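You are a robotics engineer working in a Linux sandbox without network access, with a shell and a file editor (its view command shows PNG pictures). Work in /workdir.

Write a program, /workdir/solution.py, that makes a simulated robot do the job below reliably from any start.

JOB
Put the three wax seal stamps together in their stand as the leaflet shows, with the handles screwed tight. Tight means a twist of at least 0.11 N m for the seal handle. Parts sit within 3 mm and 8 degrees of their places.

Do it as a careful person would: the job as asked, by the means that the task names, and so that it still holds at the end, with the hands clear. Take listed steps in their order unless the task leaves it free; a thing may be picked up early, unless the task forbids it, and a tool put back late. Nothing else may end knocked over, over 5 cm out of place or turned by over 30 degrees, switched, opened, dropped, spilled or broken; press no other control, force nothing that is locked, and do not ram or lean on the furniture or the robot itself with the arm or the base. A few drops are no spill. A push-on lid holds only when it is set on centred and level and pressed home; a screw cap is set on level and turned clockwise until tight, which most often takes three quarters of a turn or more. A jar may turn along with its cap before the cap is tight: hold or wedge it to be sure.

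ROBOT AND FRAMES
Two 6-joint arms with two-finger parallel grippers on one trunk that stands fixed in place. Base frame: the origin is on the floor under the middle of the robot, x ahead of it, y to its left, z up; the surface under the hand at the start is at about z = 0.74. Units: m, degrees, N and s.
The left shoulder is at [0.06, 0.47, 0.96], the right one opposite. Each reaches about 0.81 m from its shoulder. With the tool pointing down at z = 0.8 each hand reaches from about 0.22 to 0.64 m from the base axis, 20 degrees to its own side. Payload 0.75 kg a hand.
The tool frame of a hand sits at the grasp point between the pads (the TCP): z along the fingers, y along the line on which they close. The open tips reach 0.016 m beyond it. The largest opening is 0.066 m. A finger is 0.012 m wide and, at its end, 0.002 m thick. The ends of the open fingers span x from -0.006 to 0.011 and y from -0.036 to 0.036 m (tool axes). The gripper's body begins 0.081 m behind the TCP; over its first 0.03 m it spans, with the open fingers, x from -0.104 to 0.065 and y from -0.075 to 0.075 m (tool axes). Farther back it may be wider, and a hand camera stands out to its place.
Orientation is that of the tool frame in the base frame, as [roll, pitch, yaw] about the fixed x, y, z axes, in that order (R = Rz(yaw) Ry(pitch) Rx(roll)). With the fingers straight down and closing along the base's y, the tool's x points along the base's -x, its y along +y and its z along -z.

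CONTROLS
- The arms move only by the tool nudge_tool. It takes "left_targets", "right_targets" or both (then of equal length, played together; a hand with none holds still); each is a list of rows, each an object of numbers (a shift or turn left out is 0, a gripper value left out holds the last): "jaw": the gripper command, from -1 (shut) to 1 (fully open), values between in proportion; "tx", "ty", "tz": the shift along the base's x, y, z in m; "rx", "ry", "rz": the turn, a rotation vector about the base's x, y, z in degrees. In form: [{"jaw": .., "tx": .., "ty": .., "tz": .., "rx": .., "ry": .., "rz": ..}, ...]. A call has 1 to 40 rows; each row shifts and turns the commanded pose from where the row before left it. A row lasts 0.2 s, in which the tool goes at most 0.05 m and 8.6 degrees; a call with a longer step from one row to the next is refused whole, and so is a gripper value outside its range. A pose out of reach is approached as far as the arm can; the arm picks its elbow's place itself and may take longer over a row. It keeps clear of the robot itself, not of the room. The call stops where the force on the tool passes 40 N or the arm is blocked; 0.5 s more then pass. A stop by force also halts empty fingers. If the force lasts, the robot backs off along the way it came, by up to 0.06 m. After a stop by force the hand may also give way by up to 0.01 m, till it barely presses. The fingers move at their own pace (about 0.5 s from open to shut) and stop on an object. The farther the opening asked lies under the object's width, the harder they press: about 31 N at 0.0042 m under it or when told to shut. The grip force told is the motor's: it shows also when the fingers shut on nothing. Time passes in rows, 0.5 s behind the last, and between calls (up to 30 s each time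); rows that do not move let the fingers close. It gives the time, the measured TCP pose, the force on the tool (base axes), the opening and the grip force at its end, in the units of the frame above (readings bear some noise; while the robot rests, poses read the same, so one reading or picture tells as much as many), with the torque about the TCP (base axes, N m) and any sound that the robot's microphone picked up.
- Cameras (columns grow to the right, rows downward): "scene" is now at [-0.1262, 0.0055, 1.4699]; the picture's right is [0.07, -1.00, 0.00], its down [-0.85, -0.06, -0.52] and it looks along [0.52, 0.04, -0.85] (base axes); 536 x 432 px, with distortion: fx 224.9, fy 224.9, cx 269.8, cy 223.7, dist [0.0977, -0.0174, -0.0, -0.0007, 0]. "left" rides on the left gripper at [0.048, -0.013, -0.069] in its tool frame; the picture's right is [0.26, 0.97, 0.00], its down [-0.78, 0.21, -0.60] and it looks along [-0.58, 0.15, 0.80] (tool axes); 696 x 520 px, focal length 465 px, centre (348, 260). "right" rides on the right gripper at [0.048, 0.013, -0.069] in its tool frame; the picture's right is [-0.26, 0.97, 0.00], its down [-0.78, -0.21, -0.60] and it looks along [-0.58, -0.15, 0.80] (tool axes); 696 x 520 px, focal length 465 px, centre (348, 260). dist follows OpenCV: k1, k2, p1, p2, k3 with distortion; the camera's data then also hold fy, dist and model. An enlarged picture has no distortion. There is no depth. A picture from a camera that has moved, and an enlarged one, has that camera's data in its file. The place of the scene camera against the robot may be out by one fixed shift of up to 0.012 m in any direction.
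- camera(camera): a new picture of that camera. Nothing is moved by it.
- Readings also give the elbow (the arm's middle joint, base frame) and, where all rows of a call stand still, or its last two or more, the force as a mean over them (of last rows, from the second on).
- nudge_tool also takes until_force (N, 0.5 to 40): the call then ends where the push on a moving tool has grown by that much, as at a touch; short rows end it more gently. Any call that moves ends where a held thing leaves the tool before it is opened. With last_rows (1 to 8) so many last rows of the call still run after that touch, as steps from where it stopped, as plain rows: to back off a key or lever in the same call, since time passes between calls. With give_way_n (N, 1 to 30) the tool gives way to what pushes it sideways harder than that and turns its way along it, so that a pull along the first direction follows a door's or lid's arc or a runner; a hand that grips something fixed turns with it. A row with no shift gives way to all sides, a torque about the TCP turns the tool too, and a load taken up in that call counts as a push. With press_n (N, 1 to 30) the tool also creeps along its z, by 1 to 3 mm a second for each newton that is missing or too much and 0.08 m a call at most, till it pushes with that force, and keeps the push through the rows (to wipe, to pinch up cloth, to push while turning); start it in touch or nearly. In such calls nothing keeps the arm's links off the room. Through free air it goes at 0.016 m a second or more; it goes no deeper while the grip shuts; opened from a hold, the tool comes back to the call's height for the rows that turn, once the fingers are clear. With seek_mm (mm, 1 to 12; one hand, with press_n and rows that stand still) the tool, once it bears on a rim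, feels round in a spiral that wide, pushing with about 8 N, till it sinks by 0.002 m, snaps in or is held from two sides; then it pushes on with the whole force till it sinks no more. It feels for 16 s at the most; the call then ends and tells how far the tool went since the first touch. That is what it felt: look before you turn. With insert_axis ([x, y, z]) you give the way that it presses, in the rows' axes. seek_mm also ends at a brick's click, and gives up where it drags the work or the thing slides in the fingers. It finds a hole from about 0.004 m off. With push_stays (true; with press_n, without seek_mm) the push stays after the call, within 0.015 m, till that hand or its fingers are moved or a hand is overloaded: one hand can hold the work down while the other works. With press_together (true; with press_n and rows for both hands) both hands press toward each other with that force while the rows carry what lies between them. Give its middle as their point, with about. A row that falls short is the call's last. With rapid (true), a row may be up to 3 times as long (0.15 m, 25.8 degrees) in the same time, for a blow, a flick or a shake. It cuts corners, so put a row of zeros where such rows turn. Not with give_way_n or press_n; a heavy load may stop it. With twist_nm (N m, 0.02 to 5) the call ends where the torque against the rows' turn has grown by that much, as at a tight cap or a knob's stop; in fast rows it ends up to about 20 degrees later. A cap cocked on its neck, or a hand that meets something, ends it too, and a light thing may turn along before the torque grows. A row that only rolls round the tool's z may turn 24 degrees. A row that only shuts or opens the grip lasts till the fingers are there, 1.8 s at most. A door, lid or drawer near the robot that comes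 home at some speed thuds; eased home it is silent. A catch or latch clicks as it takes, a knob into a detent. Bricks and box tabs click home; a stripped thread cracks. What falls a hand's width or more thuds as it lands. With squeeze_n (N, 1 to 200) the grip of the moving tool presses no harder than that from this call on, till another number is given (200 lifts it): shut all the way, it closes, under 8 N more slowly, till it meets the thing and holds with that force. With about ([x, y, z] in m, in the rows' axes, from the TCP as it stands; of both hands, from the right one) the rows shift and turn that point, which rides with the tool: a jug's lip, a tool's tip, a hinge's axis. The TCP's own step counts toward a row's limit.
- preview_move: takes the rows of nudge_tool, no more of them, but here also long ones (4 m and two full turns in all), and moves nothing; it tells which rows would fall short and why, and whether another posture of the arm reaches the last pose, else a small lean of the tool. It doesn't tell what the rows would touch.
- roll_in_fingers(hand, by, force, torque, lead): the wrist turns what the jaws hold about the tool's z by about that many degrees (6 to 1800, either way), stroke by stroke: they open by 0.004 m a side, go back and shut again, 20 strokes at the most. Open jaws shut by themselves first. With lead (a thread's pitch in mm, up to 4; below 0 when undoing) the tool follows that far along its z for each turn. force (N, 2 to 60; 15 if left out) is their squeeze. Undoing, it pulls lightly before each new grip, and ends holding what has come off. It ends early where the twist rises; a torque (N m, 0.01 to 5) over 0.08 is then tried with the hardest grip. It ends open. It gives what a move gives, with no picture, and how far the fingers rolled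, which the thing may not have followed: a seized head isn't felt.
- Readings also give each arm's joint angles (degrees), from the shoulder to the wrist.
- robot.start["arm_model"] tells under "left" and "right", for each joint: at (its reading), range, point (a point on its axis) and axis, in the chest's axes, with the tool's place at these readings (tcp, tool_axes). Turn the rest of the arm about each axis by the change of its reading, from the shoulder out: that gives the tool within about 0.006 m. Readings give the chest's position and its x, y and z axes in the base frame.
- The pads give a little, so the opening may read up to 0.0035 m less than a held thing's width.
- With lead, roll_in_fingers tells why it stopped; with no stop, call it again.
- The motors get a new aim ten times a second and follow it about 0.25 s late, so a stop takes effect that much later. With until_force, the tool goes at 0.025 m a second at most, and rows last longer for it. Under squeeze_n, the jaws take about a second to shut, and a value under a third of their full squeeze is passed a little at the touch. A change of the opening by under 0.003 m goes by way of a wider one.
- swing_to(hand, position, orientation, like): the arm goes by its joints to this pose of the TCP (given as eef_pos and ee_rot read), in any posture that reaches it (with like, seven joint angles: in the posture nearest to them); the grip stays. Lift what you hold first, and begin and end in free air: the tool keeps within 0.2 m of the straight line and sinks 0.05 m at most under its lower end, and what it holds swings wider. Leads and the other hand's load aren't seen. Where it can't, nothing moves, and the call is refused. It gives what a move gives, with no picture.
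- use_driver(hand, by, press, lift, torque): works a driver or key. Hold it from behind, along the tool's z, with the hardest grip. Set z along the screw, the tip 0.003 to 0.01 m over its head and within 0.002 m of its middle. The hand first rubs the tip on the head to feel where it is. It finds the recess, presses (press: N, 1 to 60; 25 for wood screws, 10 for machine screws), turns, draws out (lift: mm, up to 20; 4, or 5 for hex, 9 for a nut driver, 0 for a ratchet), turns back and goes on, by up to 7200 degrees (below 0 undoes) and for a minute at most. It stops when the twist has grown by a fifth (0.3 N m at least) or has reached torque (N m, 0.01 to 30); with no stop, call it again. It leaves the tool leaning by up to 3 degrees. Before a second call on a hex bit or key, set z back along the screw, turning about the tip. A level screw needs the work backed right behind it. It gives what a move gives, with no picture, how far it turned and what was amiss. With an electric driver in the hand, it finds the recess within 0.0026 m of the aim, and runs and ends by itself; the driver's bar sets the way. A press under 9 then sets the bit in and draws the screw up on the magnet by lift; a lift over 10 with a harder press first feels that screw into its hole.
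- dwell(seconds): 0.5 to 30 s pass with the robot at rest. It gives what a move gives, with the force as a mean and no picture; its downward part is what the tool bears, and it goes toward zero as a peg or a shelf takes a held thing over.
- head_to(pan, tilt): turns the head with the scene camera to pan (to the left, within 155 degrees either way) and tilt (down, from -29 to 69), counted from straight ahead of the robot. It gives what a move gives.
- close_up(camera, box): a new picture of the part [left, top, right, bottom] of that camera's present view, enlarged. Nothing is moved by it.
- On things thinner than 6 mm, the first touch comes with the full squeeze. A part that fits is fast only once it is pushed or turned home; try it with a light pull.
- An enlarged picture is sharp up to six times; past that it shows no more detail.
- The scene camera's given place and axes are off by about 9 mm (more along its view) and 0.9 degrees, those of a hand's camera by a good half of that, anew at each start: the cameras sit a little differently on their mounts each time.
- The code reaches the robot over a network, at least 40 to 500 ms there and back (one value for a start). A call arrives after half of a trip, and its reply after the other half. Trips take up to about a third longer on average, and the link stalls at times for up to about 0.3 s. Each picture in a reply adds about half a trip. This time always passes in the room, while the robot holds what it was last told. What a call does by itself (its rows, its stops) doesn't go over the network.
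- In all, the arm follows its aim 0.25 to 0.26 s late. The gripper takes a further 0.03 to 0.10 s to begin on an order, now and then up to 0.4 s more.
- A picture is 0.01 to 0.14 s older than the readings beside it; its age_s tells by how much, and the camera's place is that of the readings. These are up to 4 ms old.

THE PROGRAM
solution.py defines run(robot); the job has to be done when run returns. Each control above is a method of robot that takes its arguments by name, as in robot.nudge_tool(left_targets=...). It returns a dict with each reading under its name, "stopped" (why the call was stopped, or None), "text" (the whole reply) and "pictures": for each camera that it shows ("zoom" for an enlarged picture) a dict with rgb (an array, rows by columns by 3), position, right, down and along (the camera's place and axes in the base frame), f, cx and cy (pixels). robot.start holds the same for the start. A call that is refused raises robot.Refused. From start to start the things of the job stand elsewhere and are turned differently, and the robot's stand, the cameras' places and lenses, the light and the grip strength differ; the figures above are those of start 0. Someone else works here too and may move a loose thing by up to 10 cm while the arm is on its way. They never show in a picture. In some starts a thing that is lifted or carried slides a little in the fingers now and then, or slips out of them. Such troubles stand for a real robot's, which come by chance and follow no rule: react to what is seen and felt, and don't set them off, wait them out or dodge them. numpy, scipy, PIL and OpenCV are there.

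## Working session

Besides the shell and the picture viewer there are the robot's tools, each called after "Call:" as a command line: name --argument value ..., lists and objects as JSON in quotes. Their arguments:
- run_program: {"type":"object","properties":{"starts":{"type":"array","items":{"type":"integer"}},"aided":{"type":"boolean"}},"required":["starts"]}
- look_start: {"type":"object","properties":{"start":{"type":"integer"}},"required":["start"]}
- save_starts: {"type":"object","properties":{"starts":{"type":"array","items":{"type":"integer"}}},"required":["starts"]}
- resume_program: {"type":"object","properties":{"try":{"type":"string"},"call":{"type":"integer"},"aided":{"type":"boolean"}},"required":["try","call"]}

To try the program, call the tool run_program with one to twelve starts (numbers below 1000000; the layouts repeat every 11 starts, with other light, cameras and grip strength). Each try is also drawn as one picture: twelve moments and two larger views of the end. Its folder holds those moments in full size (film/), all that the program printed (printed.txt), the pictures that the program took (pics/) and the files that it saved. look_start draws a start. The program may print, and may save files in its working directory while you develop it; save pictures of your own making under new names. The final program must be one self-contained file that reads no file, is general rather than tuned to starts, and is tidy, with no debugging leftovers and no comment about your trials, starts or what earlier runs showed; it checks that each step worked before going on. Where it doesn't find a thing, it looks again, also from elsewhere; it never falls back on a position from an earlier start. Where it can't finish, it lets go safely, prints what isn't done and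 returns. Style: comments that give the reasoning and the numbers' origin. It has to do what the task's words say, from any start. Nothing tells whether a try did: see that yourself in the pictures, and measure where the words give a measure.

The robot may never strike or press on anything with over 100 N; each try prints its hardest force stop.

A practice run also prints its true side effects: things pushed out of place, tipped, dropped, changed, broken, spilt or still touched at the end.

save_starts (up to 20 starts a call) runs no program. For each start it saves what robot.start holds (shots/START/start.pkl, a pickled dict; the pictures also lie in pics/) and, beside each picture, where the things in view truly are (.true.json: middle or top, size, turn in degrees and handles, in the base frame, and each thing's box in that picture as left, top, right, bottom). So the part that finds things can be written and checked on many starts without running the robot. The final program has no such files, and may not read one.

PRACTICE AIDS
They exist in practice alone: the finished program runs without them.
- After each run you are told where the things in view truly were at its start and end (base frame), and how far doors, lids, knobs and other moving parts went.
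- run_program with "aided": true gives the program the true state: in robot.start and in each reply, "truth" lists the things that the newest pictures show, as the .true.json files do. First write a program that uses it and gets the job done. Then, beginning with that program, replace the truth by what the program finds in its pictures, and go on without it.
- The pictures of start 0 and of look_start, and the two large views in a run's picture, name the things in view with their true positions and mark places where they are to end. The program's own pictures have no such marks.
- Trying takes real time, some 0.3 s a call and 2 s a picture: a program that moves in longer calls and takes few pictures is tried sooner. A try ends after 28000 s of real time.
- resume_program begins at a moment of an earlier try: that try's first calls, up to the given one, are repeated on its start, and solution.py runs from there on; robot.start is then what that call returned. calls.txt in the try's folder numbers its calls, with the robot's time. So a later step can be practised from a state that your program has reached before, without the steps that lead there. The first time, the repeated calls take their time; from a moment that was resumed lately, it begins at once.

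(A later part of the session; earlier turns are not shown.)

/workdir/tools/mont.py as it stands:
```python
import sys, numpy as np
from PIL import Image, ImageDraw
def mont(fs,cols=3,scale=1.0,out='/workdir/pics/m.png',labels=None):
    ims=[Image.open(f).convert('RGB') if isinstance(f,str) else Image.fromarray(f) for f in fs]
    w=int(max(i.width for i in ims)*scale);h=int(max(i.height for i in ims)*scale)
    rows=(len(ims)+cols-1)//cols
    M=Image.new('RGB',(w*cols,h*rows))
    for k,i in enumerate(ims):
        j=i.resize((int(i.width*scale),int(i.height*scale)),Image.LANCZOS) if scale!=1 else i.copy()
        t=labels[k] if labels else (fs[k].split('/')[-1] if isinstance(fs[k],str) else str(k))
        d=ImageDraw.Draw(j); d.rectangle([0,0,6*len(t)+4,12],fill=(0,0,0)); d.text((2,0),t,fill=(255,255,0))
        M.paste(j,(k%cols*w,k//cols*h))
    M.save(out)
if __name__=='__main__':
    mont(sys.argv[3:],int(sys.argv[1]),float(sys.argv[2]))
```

View /workdir/pics/m.png

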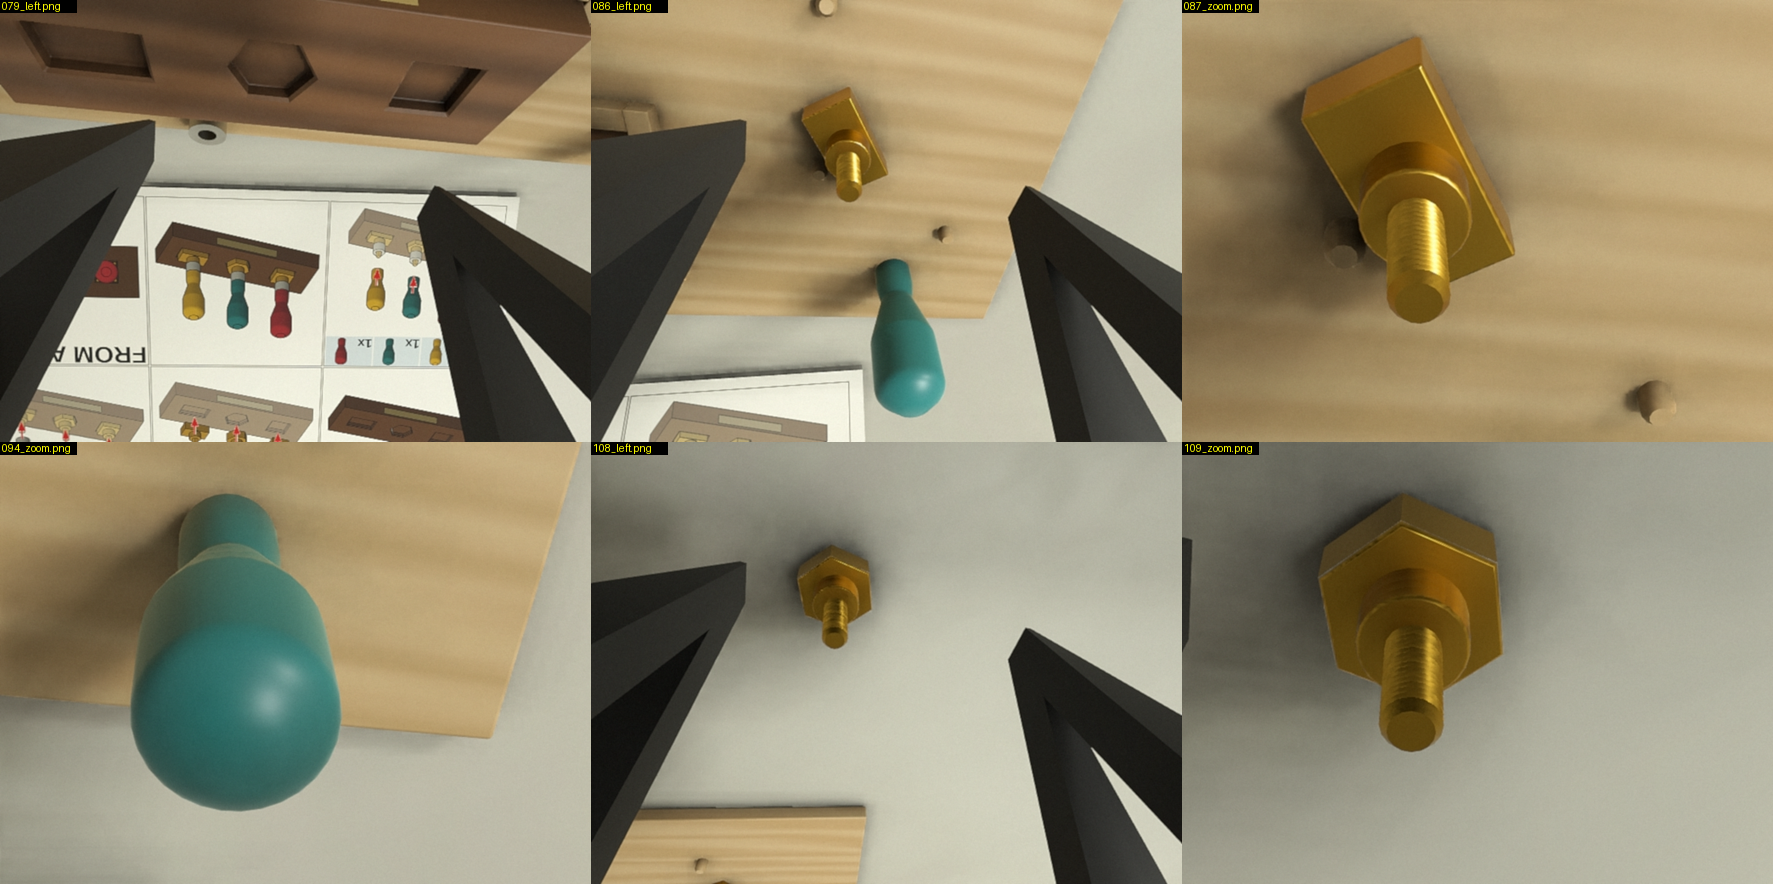

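```bash
cd /workdir; mkdir -p exp; cat > exp/base.py <<'E'
import numpy as np, pickle
from scipy.spatial.transform import Rotation as Rot
LOG=[]
def RR(e): return Rot.from_euler('xyz',e,degrees=True).as_matrix()
DOWN=np.diag([-1.,1,-1])
def Rz(a): return Rot.from_euler('z',a,degrees=True).as_matrix()
def Ry(a): return Rot.from_euler('y',a,degrees=True).as_matrix()
def Rx(a): return Rot.from_euler('x',a,degrees=True).as_matrix()
def rv(R): return Rot.from_matrix(R).as_rotvec(degrees=True)
def ex(w): return Rot.from_rotvec(w,degrees=True).as_matrix()
SH={'left':np.array([.06,.47,.96]),'right':np.array([.06,-.47,.96])}
L1,L2,L3=np.hypot(.3,.06),.3,.1997
A0=np.degrees(np.arctan2(.06,.3))
def fk(h,q):
    # q: azimuth, shoulder, elbow, roll, pitch, roll
    R=Rz(q[0]); E=SH[h]+R@Ry(q[1]+A0)@[0,0,L1]
    R=R@Ry(q[1]+q[2]); W=E+R@[0,0,L2]
    R=R@Rz(q[3])@Ry(q[4])@Rz(q[5])
    return W+R@[0,0,L3],R
def ik(h,p,R):
    W=p-L3*R[:,2]-SH[h]; az=np.degrees(np.arctan2(W[1],W[0])); d=np.linalg.norm(W)
    if d>=L1+L2: return None
    pol=np.degrees(np.arctan2(np.hypot(*W[:2]),W[2]))
    a=np.degrees(np.arccos((L1**2+d*d-L2**2)/(2*L1*d))); b=np.degrees(np.arccos((L2**2+d*d-L1**2)/(2*L2*d)))
    q1=pol-a-A0; q2=pol+b-q1
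    M=(Rz(az)@Ry(q1+q2)).T@R
    return np.array([az,q1,q2,*Rot.from_matrix(M).as_euler('ZYZ',degrees=True)])
def lean(az,t): return Rz(az)@Ry(-t)@DOWN
def radial(h,p): return np.degrees(np.arctan2(p[1]-SH[h][1],p[0]-SH[h][0]))
class B:
    def __init__(s,robot):
        s.robot=robot; s.r=robot.start; s.cmd={h:s.pose(h) for h in SH}
        LOG.append(('start',{},robot.start,dict(s.cmd),''))
        s.tag=''
    def call(s,name,**k):
        r=getattr(s.robot,name)(**k)
        if 'left_eef_pos' in r: s.r=r
        if r.get('stopped'):
            print('STOP',r['stopped'])
            if 'commanded pose is now' in r['stopped']: s.cmd={h:s.pose(h) for h in SH}
        LOG.append((name,k,r,dict(s.cmd),s.tag)); return r
    def pose(s,h): return np.array(s.r[h+'_eef_pos']),RR(s.r[h+'_ee_rot'])
    def shift(s,h,d,w=(0,0,0),n=None,hold=0,**k):
        d=np.array(d,float);w=np.array(w,float)
        n=n or int(max(np.linalg.norm(d)/0.03,np.linalg.norm(w)/7))+1
        row=dict(zip(('tx','ty','tz','rx','ry','rz'),map(float,np.r_[d,w]/n)))
        p,R=s.cmd[h]; s.cmd[h]=(p+d,ex(w)@R)
        return s.call('nudge_tool',**{h+'_targets':[row]*n+[{}]*hold},**k)
    def goto(s,h,p,R,**k):
        q,Q=s.cmd[h]
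        return s.shift(h,np.array(p)-q,rv(R@Q.T),**k)
    def jaw(s,h,j,**k): return s.call('nudge_tool',**{h+'_targets':[{'jaw':j}]},**k)
    def zoom(s,cam,p,X,w):
        d=np.array(X)-p['position']; z=d@p['along']; u,v=p['cx']+p['f']*(d@p['right'])/z, p['cy']+p['f']*(d@p['down'])/z
        H,W=p['rgb'].shape[:2]; hh=w*H/W
        l=int(np.clip(u-w,0,W-2*w)); t=int(np.clip(v-hh,0,H-2*hh))
        return s.call('close_up',camera=cam,box=[l,t,int(l+2*w),int(t+2*hh)])
def run(robot):
    try: main(B(robot))
    finally: pickle.dump(LOG,open('log.pkl','wb'))
E
cat > exp/e3.py <<'E'
def main(b):
    rng=np.random.default_rng(0)
    b.call('head_to',pan=0,tilt=40)
    b.goto('right',[0.33,-0.33,0.98],DOWN)
    b.goto('left',[0.33,0.33,0.98],DOWN)
    b.tag='fingers'
    for h in SH:
        for j in (1,0.3,-0.4,-1):
            b.jaw(h,j); b.call('camera',camera=h)
        b.jaw(h,1)
    b.tag='body'
    b.goto('left',[0.33,0.05,0.93],DOWN)
    for a in (0,90,-90):
        b.goto('left',[0.33,0.05,0.93],Rz(a)@DOWN)
        p=b.call('camera',camera='scene')['pictures']['scene']
        b.zoom('scene',p,[0.33,0.05,1.0],60)
    b.goto('left',[0.33,0.05,0.93],DOWN)
    b.goto('right',[0.33,-0.2,0.95],lean(90,50))
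    for a in (0,90,-90):
        b.goto('left',[0.33,0.05,0.93],Rz(a)@DOWN)
        b.call('camera',camera='right')
    b.goto('right',[0.33,-0.33,0.98],DOWN)
    b.goto('left',[0.4,0.15,0.93],lean(-43,20))
    b.tag='stand'
    h='left'
    for y,z,t,da in ((0.02,0.92,25,0),(0.08,0.85,20,0),(0.02,0.85,28,0),(0.02,0.83,40,0),(0.02,0.84,45,40),(0.02,0.84,45,-40),(-0.04,0.84,42,0),(0.02,0.88,35,0)):
        p=np.array([0.54,y,z]); R=lean(radial(h,p)+da,t)
        if y==0.02 and z==0.92: p[0]=0.46; R=lean(-20,5)
        print(np.round(ik(h,p,R),1))
        b.goto(h,p,R); b.call('camera',camera=h)
    b.tag='steps'
    p0=np.array([0.54,0.02,0.88]); R0=lean(radial(h,p0),40)
    b.goto(h,p0,R0)
    for i in range(3): b.call('dwell',seconds=1)
    for ax in range(3):
        for sg,n in ((1,8),(-1,14),(1,6)):
            for i in range(n):
                d=np.zeros(3); d[ax]=sg*0.003; b.shift(h,d)
    b.tag='rand'
    for i in range(40):
        b.goto(h,p0+rng.normal(size=3)*[0.012,0.012,0.012],ex(rng.normal(size=3)*3)@R0)
        if i%4==0: b.call('dwell',seconds=2)
    b.tag='wide'
    for i in range(40):
        p=np.array([rng.uniform(.28,.55),rng.uniform(0.05,.35),rng.uniform(.92,1.0)])
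        R=lean(radial(h,p)+rng.uniform(-60,60),rng.uniform(0,45))
        if np.linalg.norm(p-L3*R[:,2]-SH[h])<0.58: b.goto(h,p,R)
E
cat exp/base.py exp/e3.py > solution.py
python3 - <<'E'
import sys; sys.path.insert(0,'/workdir/exp')
from base import *
for s in (0,5):
  st=pickle.load(open(f'/workdir/shots/{s}/start.pkl','rb'))
  for h in SH: print(ik(h,np.array(st[h+'_eef_pos']),RR(st[h+'_ee_rot'])).round(2), st['arm_model'][h]['at'])
E
```

```text
[-4.236e+01  1.469e+01  8.316e+01 -4.000e-02  8.279e+01 -4.225e+01] [42.37, 14.84, 0.0, 82.96, 0.04, 82.9, 42.25]
[ 5.999e+01  1.217e+01  7.292e+01 -4.000e-02  9.558e+01  5.989e+01] [59.99, 12.31, 0.0, 72.74, 0.0, 95.69, 59.86]
[-5.051e+01  9.060e+00  8.201e+01  1.000e-02  8.957e+01 -5.050e+01] [50.5, 9.13, 0.0, 81.92, 0.03, 89.58, 50.41]
[5.113e+01 1.254e+01 7.953e+01 6.000e-02 8.849e+01 5.102e+01] [51.11, 12.58, 0.0, 79.5, 0.09, 88.45, 50.92]
```

Call:
run_program --starts '[0,6]' --aided true

```text
start 0: the program crashed; ended at 62 s after 41 calls; force stops 0; side effects: none; picture: runs/005_start0/film.png
truly, at the start (base frame, m): square seal die middle [0.457, -0.084, 0.77], turned -126.0 degrees; seal collar middle [0.597, -0.006, 0.755], turned 13.0 degrees; hexagonal seal die middle [0.267, 0.261, 0.761], turned 69.0 degrees; seal collar middle [0.351, 0.055, 0.746], turned -98.0 degrees; oblong seal die middle [0.505, 0.195, 0.77], turned 31.0 degrees; seal collar middle [0.481, -0.233, 0.755], turned -68.0 degrees; seal handle middle [0.526, -0.244, 0.785], turned -120.0 degrees; seal handle middle [0.578, 0.224, 0.785], turned 124.0 degrees; seal handle middle [0.307, -0.098, 0.776], turned -71.0 degrees; seal stand middle [0.54, 0.02, 0.76], turned -90.0 degrees; seal project board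 middle [0.515, 0.02, 0.748], turned -90.0 degrees
truly, at the end (base frame, m): square seal die middle [0.457, -0.084, 0.77], turned -126.0 degrees; hexagonal seal die middle [0.267, 0.261, 0.761], turned 69.0 degrees; seal collar middle [0.351, 0.055, 0.746], turned -98.0 degrees; oblong seal die middle [0.505, 0.195, 0.77], turned 31.0 degrees; seal collar middle [0.481, -0.233, 0.755], turned -68.0 degrees; seal handle middle [0.526, -0.244, 0.785], turned -120.0 degrees; seal handle middle [0.578, 0.224, 0.785], turned 124.0 degrees; seal handle middle [0.307, -0.098, 0.776], turned -71.0 degrees; seal project board middle [0.515, 0.02, 0.748], turned -90.0 degrees; seal stand middle [0.54, 0.02, 0.76], turned -90.0 degrees; wax seal leaflet middle [0.788, 0.019, 0.873], turned -84.0 degrees
Traceback (most recent call last):
  File "solution.py", line 59, in run
    try: main(B(robot))
         ~~~~^^^^^^^^^^
  File "solution.py", line 89, in main
    print(np.round(ik(h,p,R),1))
          ~~~~~~~~^^^^^^^^^^^^^
TypeError: unsupported operand type(s) for *: 'NoneType' and 'float'

start 6: the program crashed; ended at 59 s after 41 calls; force stops 0; side effects: none; picture: runs/005_start6/film.png
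truly, at the start (base frame, m): square seal die middle [0.516, 0.219, 0.77], turned 88.0 degrees; seal collar middle [0.532, -0.129, 0.755], turned -12.0 degrees; hexagonal seal die middle [0.356, -0.123, 0.761], turned -100.0 degrees; seal collar middle [0.571, 0.212, 0.755], turned 135.0 degrees; oblong seal die middle [0.369, -0.011, 0.761], turned 115.0 degrees; seal collar middle [0.384, -0.196, 0.746], turned 180.0 degrees; seal handle middle [0.561, -0.234, 0.785], turned 24.0 degrees; seal handle middle [0.337, 0.158, 0.776], turned -169.0 degrees; seal handle middle [0.47, 0.109, 0.785], turned -163.0 degrees; seal project board middle [0.515, 0.02, 0.748], turned -90.0 degrees; seal stand middle [0.54, 0.02, 0.76], turned -90.0 degrees
truly, at the end (base frame, m): square seal die middle [0.516, 0.219, 0.77], turned 88.0 degrees; seal collar middle [0.532, -0.129, 0.755], turned -12.0 degrees; hexagonal seal die middle [0.356, -0.123, 0.761], turned -100.0 degrees; seal collar middle [0.571, 0.212, 0.755], turned 135.0 degrees; oblong seal die middle [0.369, -0.011, 0.761], turned 115.0 degrees; seal collar middle [0.384, -0.196, 0.746], turned 180.0 degrees; seal handle middle [0.561, -0.234, 0.785], turned 24.0 degrees; seal handle middle [0.337, 0.158, 0.776], turned -169.0 degrees; seal handle middle [0.47, 0.109, 0.785], turned -163.0 degrees; seal project board middle [0.515, 0.02, 0.748], turned -90.0 degrees; seal stand middle [0.54, 0.02, 0.76], turned -90.0 degrees; wax seal leaflet middle [0.76, -0.021, 0.873], turned -97.0 degrees
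Traceback (most recent call last):
  File "solution.py", line 59, in run
    try: main(B(robot))
         ~~~~^^^^^^^^^^
  File "solution.py", line 89, in main
    print(np.round(ik(h,p,R),1))
          ~~~~~~~~^^^^^^^^^^^^^
TypeError: unsupported operand type(s) for *: 'NoneType' and 'float'
```

```bash
cd /workdir; sed -i 's/(0.02,0.85,28,0)/(0.02,0.85,33,0)/; s/(0.02,0.84,45,40),(0.02,0.84,45,-40),(-0.04,0.84,42,0)/(0.02,0.84,45,35),(0.02,0.84,45,-35),(-0.04,0.84,46,0)/; s/print(np.round(ik(h,p,R),1))/print(ik(h,p,R))/' exp/e3.py; python3 - <<'E'
s=open('/workdir/exp/e3.py').read()
a=s.index("    b.tag='body'"); b=s.index("    b.goto('left',[0.4,0.15")
open('/workdir/exp/e3b.py','w').write(s[:a]+s[b:])
E
cat exp/base.py exp/e3b.py > solution.py; cd runs/005_start0/pics; ls *.png | tr '\n' ' '; python3 /workdir/tools/mont.py 3 0.85 $(ls *zoom.png) $(ls *right.png | tail -3)
```

```text
000_left.png 000_right.png 000_scene.png 006_left.png 008_left.png 010_left.png 013_left.png 016_right.png 018_right.png 021_right.png 023_right.png 028_scene.png 029_zoom.png 031_scene.png 032_zoom.png 035_scene.png 036_zoom.png 041_right.png 043_right.png 047_right.png 
```

View /workdir/pics/m.png

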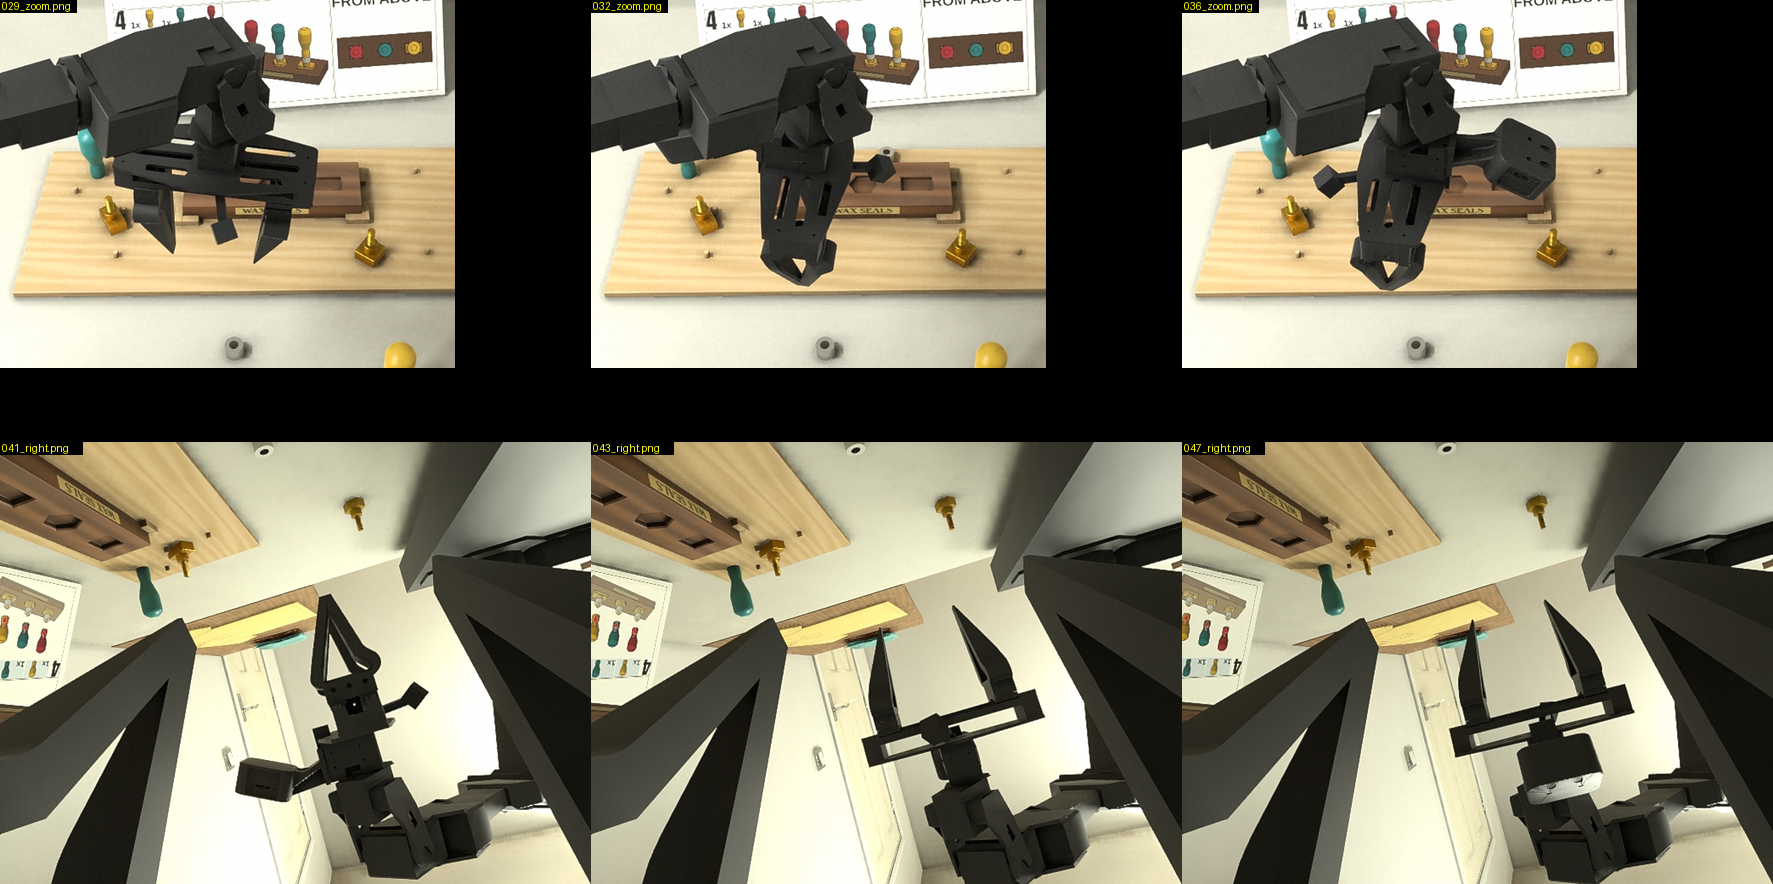

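Call:
run_program --starts '[17,7]'

```text
start 17: the program ran to its end; ended at 312 s after 214 calls; force stops 0; side effects: none; picture: runs/006_start17/film.png
truly, at the start (base frame, m): square seal die middle [0.516, 0.219, 0.77], turned 88.0 degrees; seal collar middle [0.532, -0.129, 0.755], turned -12.0 degrees; hexagonal seal die middle [0.356, -0.123, 0.761], turned -100.0 degrees; seal collar middle [0.571, 0.212, 0.755], turned 135.0 degrees; oblong seal die middle [0.369, -0.011, 0.761], turned 115.0 degrees; seal collar middle [0.384, -0.196, 0.746], turned 180.0 degrees; seal handle middle [0.561, -0.234, 0.785], turned 24.0 degrees; seal handle middle [0.337, 0.158, 0.776], turned -169.0 degrees; seal handle middle [0.47, 0.109, 0.785], turned -163.0 degrees; seal project board middle [0.515, 0.02, 0.748], turned -90.0 degrees; seal stand middle [0.54, 0.02, 0.76], turned -90.0 degrees
truly, at the end (base frame, m): square seal die middle [0.516, 0.219, 0.77], turned 88.0 degrees; seal collar middle [0.532, -0.129, 0.755], turned -12.0 degrees; hexagonal seal die middle [0.356, -0.123, 0.761], turned -100.0 degrees; oblong seal die middle [0.369, -0.011, 0.761], turned 115.0 degrees; seal collar middle [0.384, -0.196, 0.746], turned 180.0 degrees; seal handle middle [0.561, -0.234, 0.785], turned 24.0 degrees; seal handle middle [0.337, 0.158, 0.776], turned -169.0 degrees; seal handle middle [0.47, 0.109, 0.785], turned -163.0 degrees; seal stand middle [0.54, 0.02, 0.76], turned -90.0 degrees; seal project board middle [0.515, 0.02, 0.748], turned -90.0 degrees; wax seal leaflet middle [0.76, -0.021, 0.873], turned -97.0 degrees
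None
[-3.90938589e+01  4.73832793e+01  5.83438035e+01  7.52799557e-16
  5.42729172e+01 -3.56401288e-15]
[-4.31523897e+01  4.86513646e+01  5.99444478e+01  2.00414105e-15
  3.84041875e+01 -6.05274301e-15]
[-4.31523897e+01  4.75379330e+01  6.92673689e+01  1.54023797e-15
  2.31946982e+01 -2.01445325e-15]
[-51.64722874  51.63307657  61.51990174  47.34090342  41.43804702
 -72.98856934]
[-34.65755072  51.63307657  61.51990174 -47.34090342  41.43804702
  72.98856934]
[-4.67357046e+01  5.38218587e+01  5.76749699e+01 -1.77339742e-14
  2.25031714e+01  2.16877664e-14]
[-4.31523897e+01  4.53458875e+01  6.10299661e+01 -5.47845889e-16
  3.86241464e+01  2.58353659e-15]

start 7: the program ran to its end; ended at 319 s after 214 calls; force stops 0; side effects: none; picture: runs/006_start7/film.png
truly, at the start (base frame, m): square seal die middle [0.652, 0.246, 0.761], turned -9.0 degrees; seal collar middle [0.584, 0.215, 0.755], turned -1.0 degrees; hexagonal seal die middle [0.413, 0.273, 0.761], turned 66.0 degrees; seal collar middle [0.343, 0.131, 0.746], turned 43.0 degrees; oblong seal die middle [0.539, 0.211, 0.77], turned 12.0 degrees; seal collar middle [0.417, -0.053, 0.755], turned -97.0 degrees; seal handle middle [0.593, -0.246, 0.785], turned -30.0 degrees; seal handle middle [0.345, -0.007, 0.776], turned -125.0 degrees; seal handle middle [0.371, -0.184, 0.776], turned -176.0 degrees; seal project board middle [0.515, -0.03, 0.748], turned -90.0 degrees; seal stand middle [0.54, -0.03, 0.76], turned -90.0 degrees
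truly, at the end (base frame, m): square seal die middle [0.652, 0.246, 0.761], turned -9.0 degrees; seal collar middle [0.584, 0.215, 0.755], turned -1.0 degrees; hexagonal seal die middle [0.413, 0.273, 0.761], turned 66.0 degrees; seal collar middle [0.343, 0.131, 0.746], turned 43.0 degrees; oblong seal die middle [0.539, 0.211, 0.77], turned 12.0 degrees; seal collar middle [0.417, -0.053, 0.755], turned -97.0 degrees; seal handle middle [0.593, -0.246, 0.785], turned -30.0 degrees; seal handle middle [0.345, -0.007, 0.776], turned -125.0 degrees; seal handle middle [0.371, -0.184, 0.776], turned -176.0 degrees; seal stand middle [0.54, -0.03, 0.76], turned -90.0 degrees; seal project board middle [0.515, -0.03, 0.748], turned -90.0 degrees; wax seal leaflet middle [0.771, -0.009, 0.873], turned -88.0 degrees
None
[-3.90938589e+01  4.73832793e+01  5.83438035e+01  7.52799557e-16
  5.42729172e+01 -3.56401288e-15]
[-4.31523897e+01  4.86513646e+01  5.99444478e+01  2.00414105e-15
  3.84041875e+01 -6.05274301e-15]
[-4.31523897e+01  4.75379330e+01  6.92673689e+01  1.54023797e-15
  2.31946982e+01 -2.01445325e-15]
[-51.64722874  51.63307657  61.51990174  47.34090342  41.43804702
 -72.98856934]
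[-34.65755072  51.63307657  61.51990174 -47.34090342  41.43804702
  72.98856934]
[-4.67357046e+01  5.38218587e+01  5.76749699e+01 -1.77339742e-14
  2.25031714e+01  2.16877664e-14]
[-4.31523897e+01  4.53458875e+01  6.10299661e+01 -5.47845889e-16
  3.86241464e+01  2.58353659e-15]
```

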